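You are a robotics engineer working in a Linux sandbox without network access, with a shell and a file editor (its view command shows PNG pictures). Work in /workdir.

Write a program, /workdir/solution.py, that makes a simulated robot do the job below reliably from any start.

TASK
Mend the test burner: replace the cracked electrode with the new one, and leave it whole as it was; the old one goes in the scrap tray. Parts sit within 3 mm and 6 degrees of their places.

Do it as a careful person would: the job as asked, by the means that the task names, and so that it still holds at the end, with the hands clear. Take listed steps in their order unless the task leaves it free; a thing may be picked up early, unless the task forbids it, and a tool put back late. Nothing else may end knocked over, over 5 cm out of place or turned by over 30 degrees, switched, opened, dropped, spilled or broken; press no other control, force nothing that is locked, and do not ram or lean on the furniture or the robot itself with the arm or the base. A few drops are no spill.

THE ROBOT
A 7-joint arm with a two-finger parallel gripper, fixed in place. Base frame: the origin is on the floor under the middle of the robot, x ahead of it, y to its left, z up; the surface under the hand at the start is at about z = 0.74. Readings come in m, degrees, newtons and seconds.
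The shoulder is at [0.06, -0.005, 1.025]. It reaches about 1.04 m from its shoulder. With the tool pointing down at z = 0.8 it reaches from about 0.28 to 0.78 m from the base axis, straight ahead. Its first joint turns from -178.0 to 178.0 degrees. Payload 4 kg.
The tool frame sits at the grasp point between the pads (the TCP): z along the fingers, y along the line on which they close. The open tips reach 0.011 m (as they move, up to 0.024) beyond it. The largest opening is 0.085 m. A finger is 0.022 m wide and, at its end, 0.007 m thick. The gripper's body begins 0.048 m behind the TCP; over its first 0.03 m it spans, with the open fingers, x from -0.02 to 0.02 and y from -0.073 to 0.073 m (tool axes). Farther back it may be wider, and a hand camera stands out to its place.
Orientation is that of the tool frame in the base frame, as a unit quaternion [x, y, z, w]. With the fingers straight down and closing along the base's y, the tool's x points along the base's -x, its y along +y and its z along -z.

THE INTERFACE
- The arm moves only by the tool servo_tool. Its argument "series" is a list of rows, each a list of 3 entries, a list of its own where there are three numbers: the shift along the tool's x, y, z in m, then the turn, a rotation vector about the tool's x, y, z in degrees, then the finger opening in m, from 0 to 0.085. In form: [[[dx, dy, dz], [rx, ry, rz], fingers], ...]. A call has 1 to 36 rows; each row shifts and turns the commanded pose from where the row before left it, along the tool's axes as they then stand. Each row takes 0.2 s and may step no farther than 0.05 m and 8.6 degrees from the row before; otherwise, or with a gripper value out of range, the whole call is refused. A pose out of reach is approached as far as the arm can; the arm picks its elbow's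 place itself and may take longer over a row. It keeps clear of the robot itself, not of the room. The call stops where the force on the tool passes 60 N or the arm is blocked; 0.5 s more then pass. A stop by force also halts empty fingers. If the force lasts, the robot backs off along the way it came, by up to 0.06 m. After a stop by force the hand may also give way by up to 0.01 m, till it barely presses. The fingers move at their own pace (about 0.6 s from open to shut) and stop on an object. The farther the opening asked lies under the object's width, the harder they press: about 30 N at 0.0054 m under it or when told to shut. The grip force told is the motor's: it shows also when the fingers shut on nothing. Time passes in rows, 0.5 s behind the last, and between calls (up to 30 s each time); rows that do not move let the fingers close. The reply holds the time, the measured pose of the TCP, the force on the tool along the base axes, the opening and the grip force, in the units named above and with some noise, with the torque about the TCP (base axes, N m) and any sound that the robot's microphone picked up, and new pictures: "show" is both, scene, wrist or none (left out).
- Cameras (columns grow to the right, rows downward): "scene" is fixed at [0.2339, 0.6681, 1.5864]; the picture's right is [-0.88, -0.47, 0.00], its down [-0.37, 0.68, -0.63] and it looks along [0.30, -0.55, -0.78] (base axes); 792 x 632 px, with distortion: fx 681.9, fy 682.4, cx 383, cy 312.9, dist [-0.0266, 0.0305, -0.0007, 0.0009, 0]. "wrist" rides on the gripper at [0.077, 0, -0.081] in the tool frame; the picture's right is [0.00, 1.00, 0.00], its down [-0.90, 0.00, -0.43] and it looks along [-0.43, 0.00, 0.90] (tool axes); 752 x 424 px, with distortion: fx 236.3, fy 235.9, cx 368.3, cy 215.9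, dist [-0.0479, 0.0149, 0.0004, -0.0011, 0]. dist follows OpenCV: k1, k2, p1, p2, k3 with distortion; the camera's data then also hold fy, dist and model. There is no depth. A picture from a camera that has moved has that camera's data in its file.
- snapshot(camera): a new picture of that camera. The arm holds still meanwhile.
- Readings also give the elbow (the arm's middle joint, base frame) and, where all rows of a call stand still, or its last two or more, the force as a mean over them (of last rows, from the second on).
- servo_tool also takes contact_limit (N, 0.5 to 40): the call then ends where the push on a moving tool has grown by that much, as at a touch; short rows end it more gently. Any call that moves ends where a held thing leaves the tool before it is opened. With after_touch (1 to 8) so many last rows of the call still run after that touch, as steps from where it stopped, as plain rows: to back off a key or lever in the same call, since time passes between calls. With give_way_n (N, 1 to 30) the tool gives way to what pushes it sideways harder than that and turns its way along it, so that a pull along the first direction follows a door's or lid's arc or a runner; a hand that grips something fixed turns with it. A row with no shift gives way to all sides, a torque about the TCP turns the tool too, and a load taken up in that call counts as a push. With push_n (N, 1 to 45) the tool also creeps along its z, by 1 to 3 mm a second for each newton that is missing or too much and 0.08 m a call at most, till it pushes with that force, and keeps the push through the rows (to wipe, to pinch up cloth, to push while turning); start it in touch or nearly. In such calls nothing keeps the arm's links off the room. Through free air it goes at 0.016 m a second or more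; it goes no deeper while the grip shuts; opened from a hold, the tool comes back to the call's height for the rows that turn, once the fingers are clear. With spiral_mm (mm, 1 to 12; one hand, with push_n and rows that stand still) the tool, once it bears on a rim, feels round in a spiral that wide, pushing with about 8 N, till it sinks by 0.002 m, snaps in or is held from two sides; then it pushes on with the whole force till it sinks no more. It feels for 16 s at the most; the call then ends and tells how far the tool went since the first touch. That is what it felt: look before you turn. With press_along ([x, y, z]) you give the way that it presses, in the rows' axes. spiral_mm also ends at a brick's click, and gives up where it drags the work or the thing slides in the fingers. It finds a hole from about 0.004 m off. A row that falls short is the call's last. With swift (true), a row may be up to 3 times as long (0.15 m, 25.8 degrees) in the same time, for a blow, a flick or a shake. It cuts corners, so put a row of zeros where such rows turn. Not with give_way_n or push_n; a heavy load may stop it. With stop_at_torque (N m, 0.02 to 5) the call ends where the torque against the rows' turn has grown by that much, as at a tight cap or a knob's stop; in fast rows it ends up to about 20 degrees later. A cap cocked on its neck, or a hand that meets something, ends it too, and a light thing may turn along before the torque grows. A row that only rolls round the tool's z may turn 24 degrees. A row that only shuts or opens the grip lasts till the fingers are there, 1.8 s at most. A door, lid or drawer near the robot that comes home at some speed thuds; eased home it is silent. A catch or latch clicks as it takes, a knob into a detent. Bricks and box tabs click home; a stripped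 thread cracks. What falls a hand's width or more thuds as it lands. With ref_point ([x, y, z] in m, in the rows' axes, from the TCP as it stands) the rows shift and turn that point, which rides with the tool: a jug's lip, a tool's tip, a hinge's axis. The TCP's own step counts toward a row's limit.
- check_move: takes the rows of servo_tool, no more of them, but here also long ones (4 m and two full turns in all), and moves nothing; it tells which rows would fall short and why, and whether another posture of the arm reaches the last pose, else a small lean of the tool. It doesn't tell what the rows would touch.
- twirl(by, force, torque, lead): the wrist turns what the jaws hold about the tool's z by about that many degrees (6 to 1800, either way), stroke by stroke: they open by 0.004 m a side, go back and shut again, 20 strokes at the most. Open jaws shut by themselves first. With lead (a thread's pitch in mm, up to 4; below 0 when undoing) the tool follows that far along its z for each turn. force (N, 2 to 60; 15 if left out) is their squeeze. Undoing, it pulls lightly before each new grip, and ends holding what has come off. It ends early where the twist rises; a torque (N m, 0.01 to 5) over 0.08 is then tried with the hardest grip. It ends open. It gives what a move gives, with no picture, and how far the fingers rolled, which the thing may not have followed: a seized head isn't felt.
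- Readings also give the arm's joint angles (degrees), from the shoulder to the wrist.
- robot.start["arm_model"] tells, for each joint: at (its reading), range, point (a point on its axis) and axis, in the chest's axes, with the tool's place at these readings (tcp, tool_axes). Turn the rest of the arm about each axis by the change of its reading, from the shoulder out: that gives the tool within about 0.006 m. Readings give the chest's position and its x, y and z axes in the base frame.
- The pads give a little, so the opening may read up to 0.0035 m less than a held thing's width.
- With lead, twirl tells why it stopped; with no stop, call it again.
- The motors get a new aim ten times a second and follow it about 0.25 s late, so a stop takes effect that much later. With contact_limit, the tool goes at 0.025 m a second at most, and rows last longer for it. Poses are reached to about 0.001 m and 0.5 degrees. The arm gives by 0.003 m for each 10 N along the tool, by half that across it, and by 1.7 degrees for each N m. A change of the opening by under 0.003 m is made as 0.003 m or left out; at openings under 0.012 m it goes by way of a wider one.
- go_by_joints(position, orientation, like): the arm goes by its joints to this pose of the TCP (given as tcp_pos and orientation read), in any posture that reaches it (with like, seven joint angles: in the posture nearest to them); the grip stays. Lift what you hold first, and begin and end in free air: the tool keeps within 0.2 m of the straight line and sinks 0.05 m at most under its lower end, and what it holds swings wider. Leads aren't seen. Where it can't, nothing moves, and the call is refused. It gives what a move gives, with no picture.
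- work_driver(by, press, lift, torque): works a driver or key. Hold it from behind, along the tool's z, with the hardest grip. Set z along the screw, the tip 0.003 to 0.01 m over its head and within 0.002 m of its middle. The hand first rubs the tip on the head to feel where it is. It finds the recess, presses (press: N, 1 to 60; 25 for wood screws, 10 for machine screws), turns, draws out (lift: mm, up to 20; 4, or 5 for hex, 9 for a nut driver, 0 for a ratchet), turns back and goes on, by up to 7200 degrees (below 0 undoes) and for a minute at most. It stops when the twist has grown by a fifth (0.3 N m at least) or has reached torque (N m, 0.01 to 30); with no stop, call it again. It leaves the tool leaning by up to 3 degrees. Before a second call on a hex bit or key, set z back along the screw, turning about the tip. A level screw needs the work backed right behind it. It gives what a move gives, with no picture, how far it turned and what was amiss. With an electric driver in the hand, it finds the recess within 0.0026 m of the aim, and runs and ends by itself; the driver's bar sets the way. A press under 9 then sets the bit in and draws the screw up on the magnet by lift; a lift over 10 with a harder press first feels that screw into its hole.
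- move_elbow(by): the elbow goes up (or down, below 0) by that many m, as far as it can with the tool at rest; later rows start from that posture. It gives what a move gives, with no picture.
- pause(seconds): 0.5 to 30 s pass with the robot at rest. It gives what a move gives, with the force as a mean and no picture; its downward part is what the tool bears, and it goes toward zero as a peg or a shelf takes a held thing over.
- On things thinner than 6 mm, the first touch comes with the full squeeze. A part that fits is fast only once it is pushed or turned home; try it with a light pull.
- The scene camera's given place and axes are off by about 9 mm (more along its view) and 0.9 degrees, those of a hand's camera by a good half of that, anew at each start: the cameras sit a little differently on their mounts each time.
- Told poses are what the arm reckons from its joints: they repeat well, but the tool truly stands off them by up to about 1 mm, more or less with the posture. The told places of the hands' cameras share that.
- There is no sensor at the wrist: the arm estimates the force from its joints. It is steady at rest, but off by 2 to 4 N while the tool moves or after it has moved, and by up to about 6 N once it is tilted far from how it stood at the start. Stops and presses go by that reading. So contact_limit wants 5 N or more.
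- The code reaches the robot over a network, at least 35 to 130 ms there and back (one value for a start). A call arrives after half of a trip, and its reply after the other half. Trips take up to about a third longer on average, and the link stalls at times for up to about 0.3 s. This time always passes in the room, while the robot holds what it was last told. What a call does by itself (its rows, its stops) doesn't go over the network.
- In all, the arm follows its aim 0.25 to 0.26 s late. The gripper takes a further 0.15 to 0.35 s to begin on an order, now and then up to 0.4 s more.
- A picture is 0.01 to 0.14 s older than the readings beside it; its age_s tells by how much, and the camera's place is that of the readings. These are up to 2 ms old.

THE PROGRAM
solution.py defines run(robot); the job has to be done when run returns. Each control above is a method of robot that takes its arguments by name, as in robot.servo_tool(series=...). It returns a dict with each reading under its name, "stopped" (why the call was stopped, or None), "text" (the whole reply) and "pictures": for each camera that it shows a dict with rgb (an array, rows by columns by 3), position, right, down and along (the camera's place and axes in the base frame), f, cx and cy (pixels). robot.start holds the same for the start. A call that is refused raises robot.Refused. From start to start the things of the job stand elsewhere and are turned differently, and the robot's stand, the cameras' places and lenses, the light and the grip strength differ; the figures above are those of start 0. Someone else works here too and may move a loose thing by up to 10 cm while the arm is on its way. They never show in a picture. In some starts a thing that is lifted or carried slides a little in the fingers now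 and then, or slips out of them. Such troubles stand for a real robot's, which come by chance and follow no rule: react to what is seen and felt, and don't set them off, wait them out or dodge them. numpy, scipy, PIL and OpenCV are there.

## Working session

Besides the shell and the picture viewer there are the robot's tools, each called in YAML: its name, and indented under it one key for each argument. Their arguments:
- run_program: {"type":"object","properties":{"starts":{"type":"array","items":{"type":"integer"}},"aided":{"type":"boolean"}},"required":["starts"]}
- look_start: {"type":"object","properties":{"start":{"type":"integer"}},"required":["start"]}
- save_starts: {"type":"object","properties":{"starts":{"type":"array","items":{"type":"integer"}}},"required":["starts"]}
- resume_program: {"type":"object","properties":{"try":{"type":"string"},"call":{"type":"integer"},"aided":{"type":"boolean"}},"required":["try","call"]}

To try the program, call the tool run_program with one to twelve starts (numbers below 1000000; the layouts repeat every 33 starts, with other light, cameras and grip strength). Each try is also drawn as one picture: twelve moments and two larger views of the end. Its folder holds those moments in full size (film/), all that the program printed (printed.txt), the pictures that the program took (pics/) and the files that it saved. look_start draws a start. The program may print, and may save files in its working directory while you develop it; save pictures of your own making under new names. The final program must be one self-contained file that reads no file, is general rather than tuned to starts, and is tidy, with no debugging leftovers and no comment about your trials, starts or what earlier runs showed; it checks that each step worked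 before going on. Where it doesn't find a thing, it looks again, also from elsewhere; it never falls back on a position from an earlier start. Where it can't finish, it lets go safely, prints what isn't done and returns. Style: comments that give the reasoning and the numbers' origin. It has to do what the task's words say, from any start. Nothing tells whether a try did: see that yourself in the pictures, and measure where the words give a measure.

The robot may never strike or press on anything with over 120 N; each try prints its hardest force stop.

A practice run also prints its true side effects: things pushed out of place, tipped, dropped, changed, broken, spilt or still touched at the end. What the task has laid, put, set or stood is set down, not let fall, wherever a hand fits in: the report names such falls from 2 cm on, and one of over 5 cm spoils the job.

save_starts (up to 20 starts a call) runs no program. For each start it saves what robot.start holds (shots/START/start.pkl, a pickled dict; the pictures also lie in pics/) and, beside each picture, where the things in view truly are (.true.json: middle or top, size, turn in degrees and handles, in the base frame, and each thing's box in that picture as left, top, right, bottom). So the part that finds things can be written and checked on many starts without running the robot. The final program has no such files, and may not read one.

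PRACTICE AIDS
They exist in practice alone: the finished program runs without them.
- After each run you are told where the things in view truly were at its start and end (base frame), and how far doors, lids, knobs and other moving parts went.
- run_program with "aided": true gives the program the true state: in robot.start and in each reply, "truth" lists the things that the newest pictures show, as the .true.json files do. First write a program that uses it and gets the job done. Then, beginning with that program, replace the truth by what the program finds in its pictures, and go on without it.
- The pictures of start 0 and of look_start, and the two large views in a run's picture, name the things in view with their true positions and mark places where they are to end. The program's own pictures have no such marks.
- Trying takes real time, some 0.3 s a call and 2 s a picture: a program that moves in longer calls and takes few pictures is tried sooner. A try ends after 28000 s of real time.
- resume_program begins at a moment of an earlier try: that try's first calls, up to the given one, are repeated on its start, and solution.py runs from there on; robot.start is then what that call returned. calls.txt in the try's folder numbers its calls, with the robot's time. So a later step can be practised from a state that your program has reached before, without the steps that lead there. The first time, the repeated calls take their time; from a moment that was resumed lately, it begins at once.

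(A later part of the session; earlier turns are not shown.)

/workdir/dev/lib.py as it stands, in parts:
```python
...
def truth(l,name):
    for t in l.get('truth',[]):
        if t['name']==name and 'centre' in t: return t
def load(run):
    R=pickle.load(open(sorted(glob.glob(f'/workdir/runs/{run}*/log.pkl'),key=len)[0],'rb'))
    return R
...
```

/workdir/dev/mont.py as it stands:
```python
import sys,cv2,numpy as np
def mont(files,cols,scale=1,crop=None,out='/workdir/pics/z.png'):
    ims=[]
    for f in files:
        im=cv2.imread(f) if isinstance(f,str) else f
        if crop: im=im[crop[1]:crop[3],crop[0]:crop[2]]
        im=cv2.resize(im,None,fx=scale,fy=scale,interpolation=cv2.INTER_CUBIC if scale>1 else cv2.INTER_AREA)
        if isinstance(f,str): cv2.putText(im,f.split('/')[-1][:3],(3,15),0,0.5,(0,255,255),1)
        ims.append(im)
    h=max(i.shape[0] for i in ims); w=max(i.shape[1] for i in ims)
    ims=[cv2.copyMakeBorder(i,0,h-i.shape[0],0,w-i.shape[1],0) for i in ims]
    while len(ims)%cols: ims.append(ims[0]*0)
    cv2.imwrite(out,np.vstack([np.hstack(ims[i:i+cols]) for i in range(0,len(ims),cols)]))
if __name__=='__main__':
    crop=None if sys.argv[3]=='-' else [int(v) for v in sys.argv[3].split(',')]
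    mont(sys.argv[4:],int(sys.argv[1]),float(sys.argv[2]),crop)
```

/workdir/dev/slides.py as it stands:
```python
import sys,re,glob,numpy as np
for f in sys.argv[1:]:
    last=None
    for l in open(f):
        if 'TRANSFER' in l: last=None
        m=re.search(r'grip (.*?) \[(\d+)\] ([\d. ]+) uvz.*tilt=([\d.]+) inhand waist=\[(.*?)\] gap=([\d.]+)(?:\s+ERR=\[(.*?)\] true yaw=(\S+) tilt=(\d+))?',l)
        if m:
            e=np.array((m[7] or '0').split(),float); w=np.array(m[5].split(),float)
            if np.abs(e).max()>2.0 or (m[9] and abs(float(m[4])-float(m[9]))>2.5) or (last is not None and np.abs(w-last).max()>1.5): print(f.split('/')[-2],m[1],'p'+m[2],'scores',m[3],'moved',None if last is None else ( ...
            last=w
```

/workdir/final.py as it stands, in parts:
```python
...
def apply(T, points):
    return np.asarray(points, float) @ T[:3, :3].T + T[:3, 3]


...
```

```bash
cd /workdir; cat dev/p6_job.py; cat dev/lib.py dev/show.py
```

```text
# ----------------------------------------------------------------------------
# The job
# ----------------------------------------------------------------------------
FINGER_ROOM = 0.014  # how much wider than a part the fingers open
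TOUCH = 10  # N; the force reading is off by up to 4 N in motion and 6 N when tilted


def grasps(part):
    """Tool poses in the part's frame, each with a cost for being less than the best."""
    yaws, leans = np.arange(0, 360, part.sides), np.arange(-180, 180, 10)
    turns = np.array([pose(part.waist * UP, tool_axes(yaw, lean)) for yaw in yaws for lean in leans])
    # At yaw 0 the camera is on the side of the crown's notch, which it needs to see.
    blind = 3 * ramp(np.abs(wrapped(np.repeat(yaws, len(leans)))), 50, 125) * bool(part.mark)
    poses, costs = [], []
    for aside, share in itertools.product((0, 4, -4, 7.5, -7.5), (1, 0.7, 0.45, 0.25)):
        poses.append(turns @ pose((aside * MM, 0, share * part.depth - tip_reach(part.width))))
        costs.append(blind + abs(aside) / 4 + 3 * (1 - share))
    return np.concatenate(poses), np.concatenate(costs)


def way_up(tool):
    """The steepest way up that runs along the pads."""
    return unit(UP - tool[2, 1] * tool[:3, 1])


class Job(Cell):
    def __init__(self, robot):
        super().__init__(robot)
        self.order = [self.new, self.crown, self.cap, self.support]
        self.doubted = None  # a thing that may not be where it is believed to be
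        self.scrapped = False

    # -- what is to be done ---------------------------------------------------
    def is_seated(self, part):
        """Within 2.3 mm and 4.5 degrees: more than the seats' play, less than the task allows."""
        if part.T is None or part is self.held:
            return False
        off = inverse(self.seat(part)) @ part.T
        yaw = wrapped(yaw_of(off), part.period) if part.period else 0
        place = apply(off, part.middle) - part.middle
        return (np.hypot(*place[:2]) < 2.3 * MM and -4 * MM < place[2] < 2 * MM
                and tilt_of(off) < 4.5 and abs(yaw) < 4.5)

    def is_parked(self, part):
        return (tilt_of(part.T) < 8 and part.T[2, 3] < self.bench + 4 * MM
                and part.clearance(self.others(part)) > 8 * MM)

    def is_in_tray(self, part):
        return np.all(np.abs(apply(inverse(self.tray.T), part.centre())) < (0.046, 0.066, 0.035))

    def next_step(self):
        """The part to move and its goals, in the order of the leaflet's steps.

        A crown that has fallen goes by way of the bench, where its notch shows.
        """
        self.scrapped = self.scrapped or self.is_in_tray(self.old)
        missing = list(itertools.dropwhile(self.is_seated, self.order))
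        for part in missing[::-1]:
            if (part is not missing[0] or part.mark) and not self.is_parked(part):
                return part, self.on_bench
        if not self.scrapped:
            return self.old, self.in_tray
        return (missing[0], self.on_seat) if missing else (None, None)

    def work(self):
        self.survey()
        for _ in range(30):  # the job takes 8 steps if nothing goes amiss
            try:
                if self.doubted:
                    self.locate(self.doubted)
                    self.doubted = None
                part, goals = self.next_step()
                if part is None:
                    return
                self.transfer(part, goals)
            except Lost:
                raise
            except Setback:
                self.free_hand()
        raise Setback("too many steps went amiss")

    # -- goals: lists of a cost and a pose of the part --------------------------
    def on_seat(self, part):
        """Of the turns that fit, the one that it had is preferred."""
        seat = self.seat(part)
        if part is self.crown:
            # The notch goes to where the electrode stands within its play.
            x, y, _ = apply(inverse(seat), self.new.centre())
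            seat = seat @ level(0, 0, 0, np.degrees(np.arctan2(-y, -x)))
        return [(0.0 if yaw == 0 or part is self.new else 1.0, seat @ level(0, 0, 0, yaw))
                for yaw in range(0, 360, part.period or 15)]

    def in_tray(self, part):
        """Standing or lying, as it is."""
        floor = self.tray.solids[0].high[2]
        rests = [part.resting(turn("z", yaw) @ part.T[:3, :3]) for yaw in range(0, 360, 20)]
        return [(np.hypot(x, y) / 0.04, shifted(rest, apply(self.tray.T, (x, y, floor))))
                for x, y in itertools.product((0, -0.022, 0.022), (0, -0.04, 0.04))
                for rest in rests]

    def bare_place(self, part):
        """Bare mat near by, with room for the open hand, well within reach.

        What can roll is not carried toward the bench's edge.
        """
        places = grid(self.burner.T[:3, 3], 0.35, 0.01)
        room = self.not_bare.query(places[:, :2])[0]
        for other in self.others(part):
            room = np.minimum(room, cKDTree(apply(other.T, other.wireframe)[:, :2])
                              .query(places[:, :2])[0] - 0.02 * (other is self.new))
        room -= max(np.hypot(*part.wireframe[:, :2].T).max(), 0.035)
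        far = np.hypot(*(places - self.arm.shoulder)[:, :2].T)
        worth = (np.minimum(room, 0.03) - 0.1 * np.hypot(*(places - part.centre())[:, :2].T)
                 - np.maximum(np.abs(far - 0.5) - 0.15, 0)
                 + np.minimum(self.from_edge(places), 0.2) * (-0.05 if part is self.support else 0.2))
        worth[(room < 0.012) | (self.from_edge(places) < 0.07)] = -np.inf
        if worth.max() == -np.inf:
            raise Setback("no bare place on the bench")
        return places[worth.argmax()]

    def on_bench(self, part):
        place = self.bare_place(part)
        return [(0.0, level(*place, yaw_of(part.T) + yaw)) for yaw in range(0, 360, 15)]

    def laid_outward(self, part):
        """As it lies, but with its foot away from the robot: the hand can right it from there."""
        place = self.bare_place(part)
        axis = part.T[:3, 2]
        by = self.arm.bearing(place) + 180 - np.degrees(np.arctan2(axis[1], axis[0]))
        return [(abs(yaw) / 30, shifted(part.resting(turn("z", by + yaw) @ part.T[:3, :3]), place))
                for yaw in range(-45, 46, 15)]

    # -- planning -------------------------------------------------------------
    def posture_cost(self, tools):
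        """Best are fingers that point down, close on the level and are well within reach.

        The pose 40 mm higher has to be within reach too.
        """
        raised = tools.copy()
        raised[..., 2, 3] += 0.04
        strain = np.maximum(self.arm.strain(tools), self.arm.strain(raised))
        lean = np.degrees(np.arccos(np.clip(-tools[..., 2, 2], -1, 1)))
        roll = np.degrees(np.arcsin(np.clip(np.abs(tools[..., 2, 1]), 0, 1)))
        cost = 2 * ramp(strain, 0.6, 1) ** 2 + lean / 30 + roll / 5
        return np.where((strain < 1) & (lean < 75) & (roll < 25), cost, np.inf)

    def crowding_cost(self, hand, tool, part):
        """Under 1 mm of clearance will not do; from 4 mm on more is of no use."""
        least = 4 * MM
        for rise in (0, 0.03):
            hand.T = shifted(tool, rise * way_up(tool))
            least = hand.clearance(self.others(part), self.bench, least, MM)
            if least <= MM:
                return np.inf
        return 0.35 * (4 - least / MM) ** 2

    def best_goal(self, part, hand, grasp, goals, start):
        """The cost and the pose of the best goal for this grasp."""
        tools = np.array([T for _, T in goals]) @ grasp
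        turning = 1 - tools[:, :3, 1] @ start[:3, 1]
        costs = np.array([cost for cost, _ in goals]) + self.posture_cost(tools) + 0.3 * turning
        best = (np.inf, None)
        for k in np.argsort(costs):
            if costs[k] >= best[0]:
                break
            total = costs[k] + self.crowding_cost(hand, tools[k], part)
            if total < best[0]:
                best = (total, goals[k][1])
        return best

    def swept_hand(self, part):
        """All that the fingers pass through in gripping the part, but for the last 2 mm."""
        return make_hand(None, part.width + 0.004, FINGER_ROOM - 0.004, whole=True)

    def plan(self, part, goals):
        """The grasp, in the part's frame, that best serves to take it to one of the goals."""
        hand = self.swept_hand(part)
        poses, costs = grasps(part)
        costs = costs + self.posture_cost(part.T @ poses)
        poses, costs = poses[costs < np.inf], costs[costs < np.inf]
        bounds = costs + np.min([cost + self.posture_cost(T @ poses) for cost, T in goals], axis=0)
        best = (np.inf, None)
        for k in np.argsort(bounds):
            if bounds[k] >= best[0] - 0.3:
                break
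            tool = part.T @ poses[k]
            total = costs[k] + self.crowding_cost(hand, tool, part)
            hand.T = tool
            if total + bounds[k] - costs[k] < best[0] and hand.clearance([part], most=MM) >= MM:
                total += self.best_goal(part, hand, poses[k], goals, tool)[0]
                if total < best[0]:
                    best = (total, poses[k])
        return best[1]

    # -- picking and placing --------------------------------------------------
    def transfer(self, part, goals):
        """Take the part to its goal, or to where it can be gripped better."""
        self.doubted = part
        for goals in (goals, self.on_bench, self.laid_outward):
            grasp = self.plan(part, goals(part))
            if grasp is not None:
                break
        else:
            raise Setback(f"no way to grip the {part.name}")
        self.pick(part, grasp)
        self.place(part, goals)
        self.inspect(part)
        self.doubted = None

    def confirm(self, part, within):
        """Measure a resting part afresh; it may have been moved meanwhile."""
        before, view = part.T, self.look()
        self.keep_track(view)
        spin = 6 if part.period or tilt_of(before) > 5 else 0
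        score = measure(part, [view], self.others(part), ON_A_TOP[:5] + (spin,))
        if score < 0.4 or np.linalg.norm(part.centre() - apply(before, part.middle)) > within:
            raise Setback(f"the {part.name} is not where it was")

    def pick(self, part, grasp):
        arm = self.arm
        opening = part.width + FINGER_ROOM
        tool = part.T @ grasp
        top = apply(part.T, part.wireframe)[:, 2].max()
        tips = apply(tool, [(x, 0, tip_reach(opening)) for x in (-0.011, 0.011)])[:, 2].min()
        up = way_up(tool)
        over = (top - tips + 0.008) * up
        self.travel(shifted(tool, over + 0.03 * up), opening)
        self.confirm(part, 4 * MM)
        arm.move(shifted(part.T @ grasp, over), step=0.015)
        self.confirm(part, 2.5 * MM)
        tool = part.T @ grasp
        arm.move(shifted(tool, over), step=0.005)
        if arm.move(tool, step=0.004, touch=TOUCH) and arm.tool[2, 3] > tool[2, 3] + 1.5 * MM:
            raise Setback(f"the fingers met something on the way to the {part.name}")
        arm.grip(0.0)
        if not self.grips(part):
            raise Setback(f"the fingers did not close on the {part.name}")
        self.held, self.in_hand = part, inverse(arm.tool) @ part.T
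        # The pads have centred it between them.
        self.in_hand[1, 3] -= apply(self.in_hand, part.waist * UP)[1]
        self.watch_grip(self.look(), (1.5, 0.3, 0.3, 0.3, 0.7, 3), slides=[0])
        rise = 0.008 if part.T[2, 3] < self.bench + 4 * MM else part.entry + 0.005
        arm.move(shifted(arm.aim, rise * UP), step=0.004)

    def grips(self, part):
        """The pads give by up to 3.5 mm."""
        return -3.5 * MM < self.arm.gap - part.width < 2 * MM

    def watch_grip(self, view, spreads=(0.7, 0.3, 0.7, 0.5, 1.5, 2), slides=(0, 3, 6, 9)):
        """Measure how the part sits in the fingers; it may have slid down by some mm."""
        part, tool = self.held, view.hand.T
        if not self.grips(part):
            raise Setback(f"the {part.name} has left the fingers")
        frame, tries = tool @ pose((0, 0, tip_reach(part.width) - part.depth)), []
        for slide in slides:
            part.T = shifted(tool @ self.in_hand, -slide * MM * way_up(tool))
            score = measure(part, [view], [], spreads, frame)
            tries.append((score - 0.1 * (slide > 0), part.T))
        part.T = best_first(tries)[0][1]
        self.in_hand = inverse(tool) @ part.T

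    def place(self, part, goals):
        """Look from over the goal before going down: the tray or a neighbour may have moved."""
        arm, hand = self.arm, self.swept_hand(part)
        hover = {self.on_seat: part.entry + 0.011, self.in_tray: 0.04}.get(goals, 0.011)
        self.watch_grip(self.look())
        for _ in range(3):
            _, goal = self.best_goal(part, hand, inverse(self.in_hand), goals(part), arm.aim)
            if goal is None:
                raise Setback(f"the {part.name} cannot be set down as it is held")
            self.travel(shifted(goal @ inverse(self.in_hand), hover * UP))
            view = self.look()
            self.watch_grip(view)
            if goals == self.in_tray and self.sighting(self.tray, view)[1] < 0.85:
                self.locate(self.tray)
            elif not self.keep_track(view):
                break
        else:
            raise Setback(f"the place for the {part.name} is not to be trusted")
        if goals == self.on_seat:
            self.feel_in(part, self.sight_seat(view) @ goal)
        else:
            self.lower(part, goal, 0.005)
        self.release(part)

    def sight_seat(self, view):
        """How the burner stands off its known pose, as seen from this posture of the arm."""
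        known = self.burner.T
        score = measure(self.burner, [view], self.others(self.burner) + [self.held],
                        (1.5, 1.5, 0.5, 0.1, 0.1, 0.4))
        seen, self.burner.T = self.burner.T, known
        return seen @ inverse(known) if score > 0.5 else np.eye(4)

    def lower(self, part, goal, over):
        """Lower the part from this far over the goal till it bears; returns how high that is."""
        arm, tool = self.arm, goal @ inverse(self.in_hand)
        arm.move(shifted(tool, over * UP), step=0.004)
        arm.move(shifted(tool, -0.006 * UP), step=0.0015, touch=TOUCH)
        if not self.grips(part):
            raise Setback(f"the {part.name} has left the fingers")
        return arm.tool[2, 3] - tool[2, 3]

    def feel_in(self, part, goal):
        """Try the seat, and if the part bears on a rim, try again a little to each side.

        The wrist camera tells least along its own view, which slants along the tool's x.
        """
        arm, over = self.arm, part.entry + 0.005
        across = unit(arm.aim[:3, 1] * [1, 1, 0])
        for x, y in [(0, 0), (1, 0), (-1, 0), (0, 1), (0, -1), (2, 0), (-2, 0),
                     (1, 1), (-1, -1), (1, -1), (-1, 1), (3, 0), (-3, 0)]:
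            aside = 1.1 * MM * (x * np.cross(across, UP) + y * across)
            height = self.lower(part, shifted(goal, aside), over)
            if height < part.slack:
                return
            arm.move(shifted(arm.aim, (over + 0.003 - height) * UP), step=0.004)
            self.watch_grip(self.look())
        raise Setback(f"the {part.name} did not go down into its place")

    def release(self, part):
        arm = self.arm
        part.T = arm.tool @ self.in_hand
        arm.grip(part.width + FINGER_ROOM)
        self.held = None
        top = apply(part.T, part.wireframe)[:, 2].max()
        arm.move(shifted(arm.aim, (max(top - arm.aim[2, 3], 0) + 0.045) * way_up(arm.aim)),
                 step=0.008)

    def inspect(self, part):
        """See from two sides where the part has come to rest, and that nothing under it moved."""
        views = [self.look()]
        side = wrapped(lean_and_yaw(self.arm.aim[:3, :3])[1] - self.arm.bearing(part.centre()) - 180)
        height = self.arm.aim[2, 3] - self.bench
        views.append(self.look_from(part.centre(), 180 + side - 90 * np.sign(side + 1e-6), height))
        # Height shows mostly in apparent size, which tells little of a thin part.
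        spreads = (3, 3, min(2, part.width / MM / 20), 2, 2, 4 if part.period else 0)
        if measure(part, views, self.others(part), spreads) < 0.45:
            raise Setback(f"the {part.name} is not where it was set down")
        if part.mark and self.is_parked(part):
            self.read_mark(part, views)
        if self.is_seated(part):
            for under in self.order[1:self.order.index(part)]:
                if measure(under, views, self.others(under), (1, 1, 0.5, 1, 1, 0)) < 0.45:
                    self.doubted = under
                    raise Setback(f"the {under.name} has left its place")
        self.keep_track(views[-1])

    def free_hand(self):
        """After a setback: set down what is still held, and draw the hand up."""
        arm, part = self.arm, self.held
        if part and self.grips(part):
            try:
                self.place(part, self.on_bench)
                return
            except Setback:
                if self.grips(part):
                    arm.move(shifted(arm.aim, -0.2 * UP), step=0.003, touch=TOUCH)
        if part:
            part.T, self.doubted = arm.tool @ self.in_hand, part
        self.held = None
        if arm.opening == 0:
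            arm.grip(min(arm.gap + FINGER_ROOM, WIDEST))
        arm.move(shifted(arm.aim, max(self.bench + VIEWING_HEIGHT - arm.aim[2, 3], 0) * UP),
                 step=0.01)


def run(robot):
    job = Job(robot)
    try:
        job.work()
        print("The burner is whole again with the new electrode; the old one is in the scrap tray.")
    except Setback as reason:
        job.free_hand()
        print(f"Not done: {reason}.")
import sys,pickle,time,json,glob
sys.path.insert(0,'/workdir/dev')
for f in sorted(glob.glob('/workdir/dev/p[1-9]_*.py')):
    if 'old' not in f: exec(compile(open(f).read(),f,'exec'),globals())
from mont import mont
np.set_printoptions(precision=2,suppress=True,linewidth=160)
MT=pose((0.077,0,-0.0815),Rotation.from_matrix(np.array([[0,-.90276,-.43014],[1,0,0],[0,-.43014,.90276]])).as_matrix())
def mkview(l,mount,cam='wrist'):
    v=View(l['pictures'][cam],mount,None)
    tool=v.told@inverse(MT) if cam=='wrist' else pose(l['tcp_pos'],Rotation.from_quat(l['orientation']).as_matrix())
    v.hand=make_hand(tool,l['finger_gap']); v.gap=l['finger_gap']; return v
def draw(v,bodies=(),traces=(),crop=None,scale=1.0,mask=None,gamma=0.8):
    if crop is None: crop=(0,0)+tuple(v.size)
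    im=v.image.copy()
    if mask is not None: im[...,2]+=70*(1-mask)
    im=np.uint8(255*(im[crop[1]:crop[3],crop[0]:crop[2],::-1].clip(0,255)/255.)**gamma)
    im=cv2.resize(im,None,fx=scale,fy=scale,interpolation=cv2.INTER_CUBIC)
    def dot(q,c,r=12): cv2.circle(im,tuple(np.int32(((q-crop[:2]+0.5)*scale-0.5)*16)),r,c,-1,cv2.LINE_AA,4)
    for b in bodies:
        X,_=b.edges(v.eye,0.003,'tbsm'); X=X[v.shows(X)]
        if len(X)==0: continue
        if b.solids: X=X[~b.hides(X,v.eye,0.0002)]
        for q in v.project(X): dot(q,(0,255,255),8)
    for t in traces:
        if t.view is v:
            for q,m,w in zip(v.project(apply(t.body.T,t.points)),t.misses(),t.weights): dot(q,(255,128,0) if w<0.15 else (0,255,0) if abs(m)<0.6 else (0,0,255))
    return im
def around(v,p,w,h):
    c=v.project(np.asarray(p)); x=int(np.clip(c[0]-w/2,0,v.size[0]-w)); y=int(np.clip(c[1]-h/2,0,v.size[1]-h)); return (x,y,x+w,y+h)
def truth(l,name):
    for t in l.get('truth',[]):
        if t['name']==name and 'centre' in t: return t
def load(run):
    R=pickle.load(open(sorted(glob.glob(f'/workdir/runs/{run}*/log.pkl'),key=len)[0],'rb'))
    return R
def getview(R,i):
    r=R[i]; p=dict(r['pictures']['wrist']); p['rgb']=cv2.imdecode(p['rgb'],1); m=Mount(); m.T=R[-1]['mount']
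    v=View(p,m,make_hand(r['hand'],r['finger_gap'])); v.gap=r['finger_gap']; v.index=i; return v
def getthings(R,i):
    th=[make_burner(),make_tray(),make_board(),make_support(),make_cap(),make_crown(),make_electrode('cracked electrode','other'),make_electrode('new electrode','pale'),make_leaflet(0)]
    for t in th: t.T=R[i]['poses'].get(t.name)
    return {t.name:t for t in th}
from lib import *
# show.py run cols scale crop|- overlay(0/1) i j k ...
R=load(sys.argv[1]); crop=None if sys.argv[4]=='-' else tuple(int(v) for v in sys.argv[4].split(','))
ims=[]
for i in map(int,sys.argv[6:]):
    v=getview(R,i); th=[t for t in getthings(R,i if sys.argv[5]!='2' else min(i+1,len(R)-1)).values() if t.T is not None] if sys.argv[5]!='0' else []
    im=draw(v,th,crop=crop,scale=float(sys.argv[3])); cv2.putText(im,str(i),(3,15),0,0.6,(0,255,255),2); ims.append(im)
mont(ims,int(sys.argv[2]))
```

```bash
cd /workdir; for s in 6 7; do echo == $s; cat runs/015_start$s/log.txt | cut -c1-250; cat runs/015_start$s/calls.txt | head; done; python3 - <<'E'
import pickle,numpy as np
np.set_printoptions(precision=2,suppress=True,linewidth=200)
for k in range(33):
    s=pickle.load(open(f'shots/{k}/start.pkl','rb'))
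    print(k,np.array(s['tcp_pos']),np.array(s['joint angles']),np.array(s['elbow']), np.array(s['pictures']['scene']['position']))
E
```

```text
== 6
   0.0 c0   p-1   work
   1.2 c1   p-1     TEXT out of reach, approached as far as the arm can: row 1 (row 1: the arm would meet the robot's body; short by 0.035 m and 5.0 degrees)
   1.2 c1   p-1     SETBACK calibrate the arm fell short of its goal
   1.2 c1   p-1   free_hand
   2.0 c2   p-1   END cpu=0
1 1.2 s servo_tool
2 2.0 s servo_tool
== 7
   0.0 c0   p-1   work
   1.9 c1   p-1     TEXT out of reach, approached as far as the arm can: row 2 (row 2: the arm would meet the robot's body; short by 0.038 m and 6.0 degrees)
   1.9 c1   p-1     SETBACK calibrate the arm fell short of its goal
   1.9 c1   p-1   free_hand
   2.7 c2   p-1   END cpu=1
1 1.9 s servo_tool
2 2.7 s servo_tool
0 [ 0.5  -0.21  1.04] [  -2.1   28.    40.2   75.8  -17.8   82.3 -138.8] [ 0.26 -0.01  1.39] [0.23 0.67 1.59]
1 [0.44 0.14 1.11] [-16.4  18.6 -52.2  78.9  14.5  89.5 145.6] [ 0.18 -0.04  1.43] [-0.72  0.61  1.56]
2 [0.45 0.09 1.09] [-31.5  24.5 -68.   83.7  22.6  86.9 144.2] [ 0.2  -0.1   1.41] [-0.58  0.46  1.69]
3 [0.47 0.28 1.02] [ 24.1  27.5 -16.1  76.6   7.6  77.1 139.8] [0.24 0.07 1.4 ] [-0.33  0.32  1.41]
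4 [0.29 0.36 1.02] [ 55.2  17.4  -2.2  90.6   0.7  72.  122.4] [0.14 0.1  1.43] [ 0.66 -0.07  1.55]
5 [0.39 0.16 1.05] [ -9.8  12.5 -43.9  95.    8.9  76.  144.5] [ 0.14 -0.02  1.44] [-0.31  0.37  1.9 ]
6 [-0.02  0.38  1.09] [ 90.8  10.5 -13.8  86.6   2.5  83.2  75.3] [0.07 0.07 1.44] [ 0.4  -0.09  1.48]
7 [-0.01  0.38  1.07] [96.1 10.1 -4.4 90.7  0.8 79.2 79.5] [0.06 0.07 1.44] [-0.31  0.69  1.55]
8 [0.32 0.33 1.03] [ 51.   16.4  -1.   89.7   0.3  74.  127.9] [0.14 0.09 1.43] [-0.   -0.5   1.67]
9 [0.4  0.11 1.1 ] [-38.1  21.  -78.3  87.4  20.6  88.1 139.9] [ 0.17 -0.1   1.42] [-0.36  0.6   1.52]
10 [0.44 0.18 1.07] [ -7.2  21.4 -47.8  83.3  15.9  82.2 139.2] [ 0.21 -0.03  1.42] [ 0.72 -0.13  1.46]
11 [0.03 0.46 1.02] [92.2 22.  -1.5 84.1  0.6 73.9 86.2] [0.06 0.16 1.41] [ 0.63 -0.24  1.87]
12 [0.48 0.26 1.06] [ 17.4  27.1 -23.6  71.1  10.6  83.8 140.3] [0.24 0.05 1.4 ] [ 0.29 -0.36  1.54]
13 [ 0.43 -0.15  1.11] [   5.    12.5   34.5   83.2   -7.1   86.5 -150.8] [0.15 0.   1.44] [0.1  0.63 1.48]
14 [0.28 0.36 1.08] [ 57.8  15.7  -0.9  81.4   0.2  82.9 121.2] [0.12 0.09 1.43] [0.36 1.11 1.71]
15 [0.02 0.38 1.09] [95.9  9.2 -0.7 88.   0.1 82.9 83.4] [0.06 0.07 1.44] [ 0.57 -0.04  1.48]
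16 [0.43 0.11 1.12] [-32.6  24.5 -75.5  81.   23.7  92.3 139.4] [ 0.2  -0.1   1.41] [0.04 0.66 1.56]
17 [0.35 0.25 1.1 ] [ 30.6  10.2 -12.3  84.8   2.2  85.1 136.9] [0.13 0.03 1.44] [-0.38  0.82  1.44]
18 [0.01 0.43 1.06] [91.6 17.2 -7.7 83.5  2.3 79.4 80.6] [0.06 0.12 1.43] [-0.52  0.64  1.35]
19 [0.4  0.18 1.03] [ -0.1  15.4 -36.3  94.6   9.4  73.1 142.1] [ 0.17 -0.01  1.43] [-0.32  0.56  1.43]
20 [0.43 0.33 1.06] [ 39.6  26.   -3.3  69.5   1.4  84.5 137.3] [0.21 0.11 1.4 ] [-0.62  0.8   1.6 ]
21 [0.33 0.27 1.08] [ 40.8  10.   -5.7  88.3   1.   81.7 133.4] [0.12 0.04 1.44] [ 0.55 -0.19  1.33]
22 [ 0.35 -0.3   1.05] [ -43.8   14.9    2.3   87.8   -0.8   77.2 -133.7] [ 0.14 -0.08  1.43] [-0.01 -0.42  1.54]
23 [0.48 0.26 1.03] [ 15.9  28.3 -25.5  75.6  12.   78.7 138.9] [0.25 0.05 1.4 ] [-0.17  0.85  1.4 ]
24 [-0.09  0.36  1.06] [ 75.2  18.2 -50.6  88.3  14.2  80.2  53.1] [0.1  0.12 1.43] [-0.37  0.89  1.43]
25 [0.44 0.32 1.07] [ 38.   26.   -4.7  69.2   2.1  84.9 137.7] [0.21 0.11 1.4 ] [0.66 0.06 1.56]
26 [ 0.4  -0.23  1.1 ] [ -13.3   13.5   27.5   82.1   -6.2   86.  -139.5] [ 0.16 -0.03  1.43] [-0.09  0.52  1.43]
27 [0.35 0.3  1.07] [ 43.8  14.8  -3.2  85.5   0.8  79.7 133.1] [0.14 0.07 1.43] [ 0.21 -0.19  1.62]
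28 [0.28 0.36 1.09] [ 58.6  15.6  -0.2  79.8   0.   84.6 121.2] [0.12 0.09 1.43] [-0.61  0.48  1.81]
29 [0.41 0.21 1.09] [  6.2  16.  -33.4  83.1   8.8  83.5 140.5] [0.17 0.01 1.43] [ 0.24 -0.67  1.66]
30 [0.34 0.3  1.06] [ 46.1  14.9  -0.9  85.9   0.3  79.3 133. ] [0.14 0.07 1.43] [-0.3   0.73  1.57]
31 [0.33 0.32 1.03] [ 50.   16.    0.2  89.7  -0.1  74.3 130.3] [0.14 0.09 1.43] [0.47 0.02 1.53]
32 [0.3  0.33 1.08] [ 52.7  13.7  -0.7  84.6   0.2  81.6 126.6] [0.12 0.08 1.43] [ 0.23 -0.36  1.48]
```

```bash
cd /workdir; python3 - <<'E'
import pickle,json,glob,numpy as np
np.set_printoptions(precision=2,suppress=True,linewidth=200)
for k in (6,7,11,15,18,24):
    f=glob.glob(f'shots/{k}/pics/*scene*.true.json')
    t=json.load(open(f[0]))
    t=t if isinstance(t,list) else t.get('things',t)
    for x in t:
        if isinstance(x,dict) and 'burner' in x.get('name','') : print(k,x.get('name'),x.get('centre'),x.get('yaw'))
s=pickle.load(open('shots/6/start.pkl','rb'))
print(s['text']); print(s['arm_model'])
E
ls runs/015_start6 runs/015_start6/film; cat runs/014_start6/log.txt | cut -c1-200
```

```text
time: 0.0
tcp_pos: [-0.0216, 0.3755, 1.0925]
orientation: [0.0, 1.0, 0.0, 0.0]
force: [0.0, 0.0, 0.0]
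ft_torque: [0.0, 0.0, 0.0]
finger_gap: 0.0852
finger_force: 0.1
joint angles: [90.8, 10.5, -13.8, 86.6, 2.5, 83.2, 75.3]
elbow: [0.0651, 0.075, 1.4391]
chest position: [-0.0, -0.0001, 1.0249]
chest axes: [[1.0, -0.0002, 0.0], [0.0002, 1.0, 0.0], [0.0, 0.0, 1.0]]
{'at': [90.8, 10.49, -13.84, 86.57, 2.51, 83.24, 75.3], 'range': [[-175.0, 175.0], [-126.0, 126.0], [-175.0, 175.0], [2.0, 145.0], [-175.0, 175.0], [-117.0, 117.0], [-175.0, 175.0]], 'point': [[0.06, 0.0, -0.1284], [0.0654, 0.0001, 0.0], [0.0712, 0.0385, 0.2069], [0.0645, 0.0752, 0.414], [0.0058, 0.2738, 0.3897], [-0.0211, 0.3755, 0.3773], [-0.0213, 0.3754, 0.2098]], 'axis': [[0.0, 0.0, 1.0], [-0.9999, -0.014, 0.0], [0.0025, -0.1821, -0.9833], [-0.9676, -0.2488, 0.0436], [0.2523, -0.9605, 0.1178], [-0.9672, -0.254, 0.0002], [0.0001, 0.0001, 1.0]], 'slides': [False, False, False, False, False, False, False], 'tcp': [-0.0213, 0.3754, 0.0678], 'tool_axes': [[-1.0, -0.0002, 0.0001], [-0.0002, 1.0, -0.0001], [-0.0001, -0.0001, -1.0]]}
runs/015_start6:
calls.txt
film
film.png
log.pkl
log.txt
pics
printed.txt
solution.py

runs/015_start6/film:
00_0s.png
01_0s.png
02_0s.png
03_0s.png
04_0s.png
05_0s.png
06_2s.png
07_2s.png
08_2s.png
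09_2s.png
10_2s.png
11_2s.png
   0.0 c0   p-1   work
   1.7 c1   p-1      TEXT out of reach, approached as far as the arm can: row 3 (row 3: the arm would meet the robot's body; short by 0.025 m and 7.0 degrees)
   1.7 c1   p-1      SETBACK travel the arm fell short of its goal
   1.7 c1   p-1   free_hand
   2.5 c2   p-1   END cpu=1
```

View /workdir/runs/015_start6/film/11_2s.png

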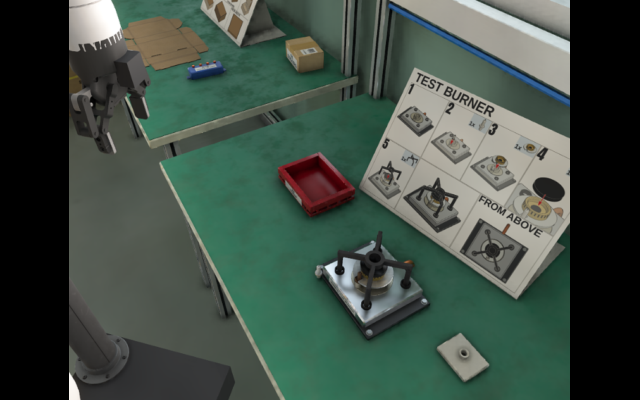

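```bash
cd /workdir; ls shots/6/pics shots/7/pics; head -c 1200 shots/6/pics/*scene*.true.json; echo; grep -h calibrate runs/015*/log.txt | cut -c1-200; python3 - <<'E'
import sys; sys.path.insert(0,'dev')
from lib import *
for k in (6,7):
  R=None
E
```

```text
shots/6/pics:
000_scene.json
000_scene.png
000_scene.true.json
000_wrist.json
000_wrist.png
000_wrist.true.json

shots/7/pics:
000_scene.json
000_scene.png
000_scene.true.json
000_wrist.json
000_wrist.png
000_wrist.true.json
{"time_s": 0.0, "things": [{"name": "new electrode", "centre": [0.263, 0.435, 0.759], "size": [0.015, 0.015, 0.039], "yaw": -120.0, "tilt": 0, "foot_top_z": [0.74, 0.779], "box": [389, 419, 400, 439]}, {"name": "flame crown", "centre": [0.368, 0.438, 0.789], "size": [0.075, 0.076, 0.034], "yaw": -135.0, "tilt": 0, "foot_top_z": [0.772, 0.806], "box": [449, 410, 513, 456]}, {"name": "enamel cap", "centre": [0.368, 0.438, 0.807], "size": [0.051, 0.051, 0.014], "yaw": -45.0, "tilt": 0, "foot_top_z": [0.8, 0.814], "box": [459, 407, 504, 438]}, {"name": "pan support", "centre": [0.368, 0.438, 0.801], "size": [0.103, 0.103, 0.061], "yaw": -45.0, "tilt": 0, "foot_top_z": [0.77, 0.831], "box": [424, 364, 544, 486]}, {"name": "cracked electrode", "centre": [0.346, 0.416, 0.792], "size": [0.015, 0.015, 0.039], "yaw": -45.0, "tilt": 0, "foot_top_z": [0.773, 0.812], "box": [452, 429, 464, 447]}, {"name": "scrap tray", "top": [0.191, 0.686, 0.746], "size": [0.132, 0.092], "yaw": -45.0}]}
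  32.1 c14  p4     calibrate True [-3.4   2.47  3.04] [-0.21  0.16  0.36] (array([438.68, 438.85, 740.15]), np.float64(45.09))
  34.8 c15  p4     calibrate True [ 8.02  0.37 -7.39] [-0.48  0.56 -0.37] (array([519.6 , 199.66, 740.47]), np.float64(0.2))
  31.5 c14  p4     calibrate True [-3.35  2.09 -1.45] [ 0.05  0.62 -0.46] (array([438.38, 508.75, 740.13]), np.float64(45.1))
  32.1 c14  p4     calibrate True [-0.17 -1.04  7.07] [-0.19 -0.1  -0.41] (array([332.53, 544.76, 739.97]), np.float64(45.1))
  30.7 c14  p4     calibrate True [-5.96 -3.45 -3.86] [ 0.51 -0.15  0.27] (array([367.43, 438.36, 740.11]), np.float64(45.02))
  34.2 c15  p4     calibrate True [ 3.61  4.38 -4.95] [ 0.11  0.16 -0.76] (array([296.78, 509.43, 739.63]), np.float64(45.07))
  35.6 c15  p4     calibrate True [-3.87  7.59 -0.86] [-0.13  0.28  0.22] (array([518.92,  50.05, 739.21]), np.float64(-0.05))
  32.4 c14  p4     calibrate True [ 2.76 -2.75  4.98] [-0.12 -0.03  0.01] (array([332.5 , 543.76, 739.23]), np.float64(45.03))
   1.2 c1   p-1     SETBACK calibrate the arm fell short of its goal
   1.9 c1   p-1     SETBACK calibrate the arm fell short of its goal
```

```bash
cd /workdir; cat > solution.py <<'E'
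import numpy as np
from scipy.spatial.transform import Rotation as R
def run(robot):
    s=robot.start; j=list(s['joint angles']); p=np.array(s['tcp_pos']); piv=np.array([0.06,0,0])
    by=50-np.degrees(np.arctan2(p[1],p[0]-0.06))
    r=R.from_euler('z',by,degrees=True)
    j[0]+=by
    try:
        a=robot.go_by_joints(position=(piv+r.apply(p-piv)).tolist(),orientation=(r*R.from_quat(s['orientation'])).as_quat().tolist(),like=j)
        print(np.round(j,1)); print(a['text'][:420])
    except robot.Refused as e: print('refused',e)
E
```

```text
(no output)
```

run_program:
  starts: [6,7,24]
  aided: true

```text
start 6: the program ran to its end; ended at 4 s after 1 calls; force stops 0; side effects: none; picture: runs/016_start6/film.png
truly, at the start (base frame, m): new electrode middle [0.263, 0.435, 0.759], turned -120.0 degrees; flame crown middle [0.368, 0.438, 0.789], turned -135.0 degrees; enamel cap middle [0.368, 0.438, 0.807], turned -45.0 degrees; pan support middle [0.368, 0.438, 0.801], turned -45.0 degrees; cracked electrode middle [0.346, 0.416, 0.792], turned -45.0 degrees; scrap tray top [0.191, 0.686, 0.746], turned -45.0 degrees
truly, at the end (base frame, m): new electrode middle [0.263, 0.435, 0.759], turned -120.0 degrees; flame crown middle [0.368, 0.438, 0.789], turned -135.0 degrees; enamel cap middle [0.368, 0.438, 0.807], turned -45.0 degrees; pan support middle [0.368, 0.438, 0.801], turned -45.0 degrees; cracked electrode middle [0.346, 0.416, 0.792], turned -45.0 degrees; scrap tray top [0.191, 0.686, 0.746], turned -45.0 degrees; electrode board middle [0.545, 0.332, 0.749], turned -45.0 degrees
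[ 38.5  10.5 -13.8  86.6   2.5  83.2  75.3]
time: 3.8
tcp_pos: [0.3071, 0.2945, 1.0928]
orientation: [0.438, 0.899, 0.001, -0.003]
force: [1.0, 1.3, 0.1]
ft_torque: [-0.14, 0.12, -0.02]
finger_gap: 0.0852
finger_force: 0.0
joint angles: [39.5, 10.4, -12.3, 86.6, 1.8, 83.2, 76.1]
elbow: [0.121, 0.0432, 1.439]
chest position: [-0.0, -0.0001, 1.0249]
chest axes: [[1.0, 0.0, 0.0], [0.0, 1.0, 0.0], [0.0, 0.0, 1.0]]

start 7: the program ran to its end; ended at 3 s after 1 calls; force stops 0; side effects: none; picture: runs/016_start7/film.png
truly, at the start (base frame, m): new electrode middle [0.459, 0.527, 0.759], turned 128.0 degrees; flame crown middle [0.368, 0.509, 0.789], turned -135.0 degrees; enamel cap middle [0.368, 0.509, 0.807], turned -45.0 degrees; pan support middle [0.368, 0.509, 0.801], turned -45.0 degrees; cracked electrode middle [0.346, 0.487, 0.792], turned -45.0 degrees; scrap tray top [0.191, 0.757, 0.746], turned -45.0 degrees
truly, at the end (base frame, m): new electrode middle [0.459, 0.527, 0.759], turned 128.0 degrees; flame crown middle [0.368, 0.509, 0.789], turned -135.0 degrees; enamel cap middle [0.368, 0.509, 0.807], turned -45.0 degrees; pan support middle [0.368, 0.509, 0.801], turned -45.0 degrees; cracked electrode middle [0.346, 0.487, 0.792], turned -45.0 degrees; scrap tray top [0.191, 0.757, 0.746], turned -45.0 degrees; electrode board middle [0.545, 0.403, 0.749], turned -45.0 degrees
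[46.2 10.1 -4.4 90.7  0.8 79.2 79.5]
time: 3.0
tcp_pos: [0.3058, 0.2924, 1.0716]
orientation: [0.423, 0.906, -0.002, -0.001]
force: [-0.7, 0.2, 0.4]
ft_torque: [-0.03, -0.1, -0.01]
finger_gap: 0.0853
finger_force: 0.1
joint angles: [48.2, 10.2, -1.9, 90.4, 0.3, 79.6, 79.9]
elbow: [0.1142, 0.052, 1.439]
chest position: [-0.0001, -0.0, 1.0247]
chest axes: [[1.0, 0.0, 0.0], [0.0, 1.0, 0.0], [0.0, 0.0, 1.0]]

start 24: the program ran to its end; ended at 4 s after 1 calls; force stops 0; side effects: none; picture: runs/016_start24/film.png
truly, at the start (base frame, m): new electrode middle [0.45, 0.503, 0.759], turned -72.0 degrees; flame crown middle [0.297, 0.509, 0.789], turned -135.0 degrees; enamel cap middle [0.297, 0.509, 0.807], turned -45.0 degrees; pan support middle [0.297, 0.509, 0.801], turned -45.0 degrees; cracked electrode middle [0.275, 0.487, 0.792], turned -45.0 degrees; scrap tray top [0.12, 0.757, 0.746], turned -45.0 degrees
truly, at the end (base frame, m): new electrode middle [0.45, 0.503, 0.759], turned -72.0 degrees; flame crown middle [0.297, 0.509, 0.789], turned -135.0 degrees; enamel cap middle [0.297, 0.509, 0.807], turned -45.0 degrees; pan support middle [0.297, 0.509, 0.801], turned -45.0 degrees; cracked electrode middle [0.275, 0.487, 0.792], turned -45.0 degrees; scrap tray top [0.12, 0.757, 0.746], turned -45.0 degrees; electrode board middle [0.474, 0.403, 0.749], turned -45.0 degrees
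[ 12.7  18.2 -50.6  88.3  14.2  80.2  53.1]
time: 3.6
tcp_pos: [0.3145, 0.3023, 1.0649]
orientation: [0.52, 0.854, -0.001, 0.0]
force: [-0.2, 0.9, -1.1]
ft_torque: [-0.12, 0.1, -0.04]
finger_gap: 0.0853
finger_force: 0.1
joint angles: [12.7, 18.3, -50.5, 88.2, 14.1, 80.3, 53.1]
elbow: [0.186, 0.0199, 1.4261]
chest position: [-0.0, -0.0002, 1.0248]
chest axes: [[1.0, 0.0, 0.0], [0.0, 1.0, 0.0], [0.0, 0.0, 1.0]]
```

```bash
cd /workdir; grep -H "SETBACK\|MOVED\|TEXT\|stopped" runs/015*/log.txt | cut -c1-220; python3 dev/slides.py runs/015*/log.txt; grep -n -B22 -A12 "flame crown is not where" runs/015_start14/log.txt | cut -c1-230
```

```text
runs/015_start11/log.txt: 302.6 c128 p45       stopped: stopped in row 7: the held thing left the tool; the commanded pose is now the measured one [0.6, -1.4, -1.0]
runs/015_start11/log.txt: 302.6 c128 p45       SETBACK travel the arm was stopped: stopped in row 7: the held thing left the tool; the commanded pose is now the measured one
runs/015_start14/log.txt: 198.1 c78  p27      SETBACK inspect the flame crown is not where it was set down
runs/015_start15/log.txt: 204.6 c77  p27      SETBACK inspect the flame crown is not where it was set down
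runs/015_start18/log.txt: 196.2 c76  p27      SETBACK inspect the flame crown is not where it was set down
runs/015_start18/log.txt: 245.2 c99  p36      SETBACK place the cracked electrode cannot be set down as it is held
runs/015_start24/log.txt: 127.7 c39  p13      SETBACK inspect the pan support is not where it was set down
runs/015_start6/log.txt:   1.2 c1   p-1     TEXT out of reach, approached as far as the arm can: row 1 (row 1: the arm would meet the robot's body; short by 0.035 m and 5.0 degrees)
runs/015_start6/log.txt:   1.2 c1   p-1     SETBACK calibrate the arm fell short of its goal
runs/015_start7/log.txt:   1.9 c1   p-1     TEXT out of reach, approached as far as the arm can: row 2 (row 2: the arm would meet the robot's body; short by 0.038 m and 6.0 degrees)
runs/015_start7/log.txt:   1.9 c1   p-1     SETBACK calibrate the arm fell short of its goal
015_start11 pan support p11 scores 0.41 0.96 0.98 0.97 moved [-0.  -0.   5.4] ERR [-0.04  0.64  0.42] tilt 0.2 0
015_start14 pan support p11 scores 0.95 0.96 0.95 0.35 moved [0.  0.1 2.1] ERR [-0.23 -0.57 -0.14] tilt 0.3 0
015_start14 new electrode p40 scores 0.40 0.45 0.55 0.20 moved [-0.3 -0.   5.9] ERR [ 0.05 -0.26 -5.06] tilt 1.3 1
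015_start14 new electrode p41 scores 0.40 0.15 0.20 0.29 moved [-0.3  0.1 -0.1] ERR [-0.77 -0.69 -5.56] tilt 1.6 1
015_start14 new electrode p46 scores 0.55 moved None ERR [-1.86  0.62 -4.07] tilt 0.5 0
015_start14 new electrode p47 scores 0.75 0.38 0.45 0.50 moved [-0.2 -0.2 -0.1] ERR [-1.65  1.02 -3.18] tilt 0.5 0
015_start14 new electrode p48 scores 0.60 0.55 0.57 0.36 moved [-0.1  0.  -0. ] ERR [-1.25  2.06 -3.5 ] tilt 0.5 0
015_start15 cap p18 scores 0.34 0.84 0.76 0.49 moved [ 0.5 -0.1  3.8] ERR [-1.11  0.53  0.74] tilt 0.5 0
015_start15 pan support p62 scores 0.38 0.83 0.83 0.84 moved [-0.2  0.   6.5] ERR [ 0.29  0.35 -0.46] tilt 0.3 0
015_start18 cracked electrode p38 scores 0.25 0.40 0.40 0.40 moved [-1.9 -0.   2.4] ERR [ 0.95 -1.01 -3.7 ] tilt 0.7 1
015_start18 cracked electrode p45 scores 0.35 0.50 0.40 0.30 moved [-1.6  0.   2.6] ERR [-0.37 -0.54 -3.71] tilt 0.8 0
015_start20 cracked electrode p31 scores 0.35 0.50 0.45 0.30 moved [-1.4  0.   2.1] ERR [-0.79 -0.16 -2.54] tilt 0.3 0
015_start20 cracked electrode p32 scores 0.40 0.25 0.00 0.00 moved [-0.5  0.  -0.4] ERR [-0.83 -1.74 -2.35] tilt 0.4 0
015_start20 pan support p59 scores 0.44 0.41 0.98 0.99 moved [ 0.1 -0.   9. ] ERR [ 0.11  0.38 -0.3 ] tilt 0.1 0
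015_start28 cracked electrode p32 scores 0.15 0.35 0.40 0.15 moved [-3.6 -0.1  4.8] ERR [-0.02 -1.43 -7.1 ] tilt 1.9 1
015_start28 cap p52 scores 0.78 0.78 0.49 0.43 moved [-0.   0.1  0. ] ERR [-0.05 -0.78 -2.3 ] tilt 1.1 0
40- 127.3 c39  p13     pick
41- 132.3 c41  p14       measure cap [14] 0.98 uvz=[-0.05  0.1  59.87] yaw=0.0 tilt=0.0 moved=[-0.06  0.1  -0.13]   ERR=[-0.45 -0.24 -0.36] true yaw=-90.0 tilt=0
42- 134.2 c43  p15       measure cap [15] 0.96 uvz=[-0.05  0.18 59.69] yaw=0.0 tilt=0.1 moved=[-0.    0.08 -0.18]   ERR=[-0.45 -0.16 -0.53] true yaw=-90.0 tilt=0
43- 139.6 c47  p16      grip cap [16] 0.86 uvz=[-0.2  -0.18 59.84] yaw=0.0 tilt=0.2 inhand waist=[ 0.24  0.04 14.21] gap=0.0508  ERR=[-0.61 -0.52 -0.39] true yaw=-90.0 tilt=0
44- 141.2 c48  p16     place
45- 142.0 c49  p17      grip cap [17] 0.91 0.90 0.28 0.33 uvz=[ 0.06  0.06 70.13] yaw=0.0 tilt=0.3 inhand waist=[ 0.18  0.   14.34] gap=0.0508  ERR=[-0.36 -0.26 -1.1 ] true yaw=-90.0 tilt=0
46- 148.8 c51  p18      grip cap [18] 0.78 0.77 0.45 0.53 uvz=[-40.51 160.4   10.94] yaw=0.0 tilt=0.3 inhand waist=[ 0.25  0.03 14.3 ] gap=0.0508  ERR=[-0.45 -0.1  -0.29] true yaw=-95.0 tilt=0
47- 152.7 c53  p18      lowered to uvz=[-39.43 160.14   0.  ] yaw=0.0 tilt=0.0 height=-0.2 force [ 0.1 -0.5  1.3]
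48- 156.9 c55  p18     inspect
49- 162.1 c58  p20      measure cap [19, 20] 0.87 uvz=[-40.06 160.61  -0.3 ] yaw=0.1 tilt=1.3 moved=[ 0.16 -0.18 -0.14]   ERR=[ 0.11  0.18 -0.53] true yaw=-95.0 tilt=0
50- 162.1 c58  p20    === TRANSFER flame crown on_bench cpu=57
51- 162.1 c58  p20     plan rel yaw=286 lean=0 aside=-0.0 depth=6.3 strain=0.66
52- 162.1 c58  p20     pick
53- 167.4 c61  p21       measure flame crown [21] 0.90 uvz=[-0.32  0.16 32.22] yaw=0.5 tilt=0.2 moved=[-0.36  0.19  0.22]   ERR=[-0.74 -0.15  0.34] true yaw=-180.0 tilt=0
54- 169.2 c63  p22       measure flame crown [22] 0.83 uvz=[-0.22 -0.04 32.03] yaw=0.6 tilt=0.4 moved=[ 0.07 -0.16 -0.18]   ERR=[-0.67 -0.31  0.16] true yaw=-180.0 tilt=0
55- 174.6 c67  p23      grip flame crown [23] 0.74 uvz=[-0.48 -0.32 31.81] yaw=0.8 tilt=0.6 inhand waist=[-0.55 -0.04 15.81] gap=0.0456  ERR=[-1.   -0.55 -0.07] true yaw=-180.0 tilt=0
56- 177.3 c68  p23     place
57- 178.0 c69  p24      grip flame crown [24] 0.75 0.55 0.44 0.38 uvz=[-0.09 -0.72 58.68] yaw=0.5 tilt=0.9 inhand waist=[-0.78 -0.15 16.15] gap=0.0456  ERR=[-0.65 -0.86 -0.2 ] true yaw=-180.0 tilt=0
58- 185.2 c71  p25      grip flame crown [25] 0.78 0.53 0.41 0.35 uvz=[ -51.2  -158.99   10.66] yaw=-29.2 tilt=0.2 inhand waist=[-0.71 -0.14 16.07] gap=0.0456  ERR=[-1.05 -0.57 -0.22] true yaw=150.0 tilt=1
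59- 188.8 c73  p25      lowered to uvz=[ -50.57 -159.82    0.  ] yaw=-29.5 tilt=0.0 height=-0.3 force [-1.6  0.6  1.5]
60- 192.9 c75  p25     inspect
61- 198.1 c78  p27      measure flame crown [26, 27] 0.31 uvz=[ -51.13 -157.9    -2.1 ] yaw=-29.1 tilt=2.1 moved=[-0.4   0.13 -1.86]   ERR=[-9.99 -0.05 -1.99] true yaw=150.0 tilt=0
62: 198.1 c78  p27      SETBACK inspect the flame crown is not where it was set down
63- 198.1 c78  p27    free_hand
64- 200.4 c79  p27    LOCATE flame crown
65- 209.5 c83  p29      measure flame crown [28, 29] 0.85 uvz=[ -41.82 -158.36   -0.14] yaw=-11.0 tilt=0.1 moved=[ 0.37  0.19 -0.14]   ERR=[-0.62  0.15 -0.01] true yaw=150.0 tilt=0
66- 209.5 c83  p29     choose flame crown True uvz=[ -41.82 -158.36   -0.14] yaw=-11.0 tilt=0.1  ERR=[-0.62  0.15 -0.01] true yaw=150.0 tilt=0
67- 209.5 c83  p29     mark flame crown 1.00 uvz=[ -41.82 -158.36   -0.14] yaw=-27.0 tilt=0.1
68- 209.5 c83  p29     measure flame crown [28, 29] 0.86 uvz=[ -41.79 -158.37   -0.14] yaw=-29.3 tilt=0.1 moved=[ 0.02 -0.01  0.  ]   ERR=[-0.59  0.13 -0.01] true yaw=150.0 tilt=0
69- 209.5 c83  p29    === TRANSFER cracked electrode in_tray cpu=59
70- 209.5 c83  p29     plan rel yaw=260 lean=10 aside=0.0 depth=8.0 strain=0.61
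71- 209.5 c83  p29     pick
72- 215.2 c86  p30       measure cracked electrode [30] 0.65 uvz=[-31.29   0.55  32.99] yaw=-0.0 tilt=0.0 moved=[-0.3   0.55 -0.01]   ERR=[-0.69  0.1   0.96] true yaw=-90.0 tilt=0
73- 217.6 c88  p31       measure cracked electrode [31] 0.78 uvz=[-30.89   0.67  32.98] yaw=0.0 tilt=0.0 moved=[ 0.41  0.12 -0.01]   ERR=[-0.28  0.22  0.95] true yaw=-90.0 tilt=0
74- 223.7 c92  p32      grip cracked electrode [32] 0.40 uvz=[-31.52   0.72  33.04] yaw=-0.1 tilt=0.1 inhand waist=[ 0.4  -0.   16.21] gap=0.0076  ERR=[-0.92  0.3   0.01] true yaw=-90.0 tilt=1
```

```bash
cd /workdir/dev; python3 - <<'E'
from lib import *
import glob
for run in sorted(glob.glob('/workdir/runs/01[345]_start*')):
    n=run.split('/')[-1]
    try: R=load(n)
    except: continue
    for i in range(1,len(R)-1):
        if R[i-1]['held'] and not R[i]['held']:
            nm=R[i-1]['held']; 
            if 'elec' in nm: continue
            tn={'cap':'enamel cap'}.get(nm,nm)
            a,b,c=[truth(R[k],tn) for k in (i-1,i,i+1)]
            if not(a and b and c): continue
            H=R[i]['hand']; d=(np.array(b['centre'])-a['centre'])*1000; P=R[i]['poses'][nm]
            seat=np.linalg.norm(P[:2,3]-R[i]['poses']['burner'][:2,3])<0.01
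            if seat: continue
            H0=R[i-1]['hand']; dh=(H[:3,3]-H0[:3,3])*1000
            e=(d-dh); e[2]=0
            print(n,nm,i,'moved in tool xy',(e@H[:3,:3])[:2],'then',(np.array(c['centre'])-b['centre'])*1000,'yaw',a['yaw'],b['yaw'],c['yaw'],'tilt',b['tilt'],c['tilt'])
E
python3 show.py 015_start14 3 2.2 250,120,490,340 1 25 26 27
```

```text
013_start1 pan support 12 moved in tool xy [1.51 0.51] then [0. 0. 0.] yaw -46.0 -45.0 -45.0 tilt 0 0
013_start1 cap 19 moved in tool xy [ 0.59 -0.16] then [0. 0. 0.] yaw -45.0 -45.0 -45.0 tilt 0 0
013_start1 flame crown 26 moved in tool xy [0.09 0.41] then [0. 0. 0.] yaw -150.0 -150.0 -150.0 tilt 0 0
013_start12 pan support 12 moved in tool xy [ 0.64 -0.78] then [0. 0. 0.] yaw -90.0 -90.0 -90.0 tilt 0 0
013_start12 cap 19 moved in tool xy [0.51 0.01] then [0. 0. 0.] yaw -90.0 -90.0 -90.0 tilt 0 0
013_start12 flame crown 26 moved in tool xy [0.04 0.44] then [0. 0. 0.] yaw 165.0 165.0 165.0 tilt 0 0
013_start2 pan support 12 moved in tool xy [0.37 0.08] then [0. 0. 0.] yaw -45.0 -45.0 -45.0 tilt 0 0Traceback (most recent call last):
  File "<stdin>", line 15, in <module>
TypeError: 'NoneType' object is not subscriptable
```

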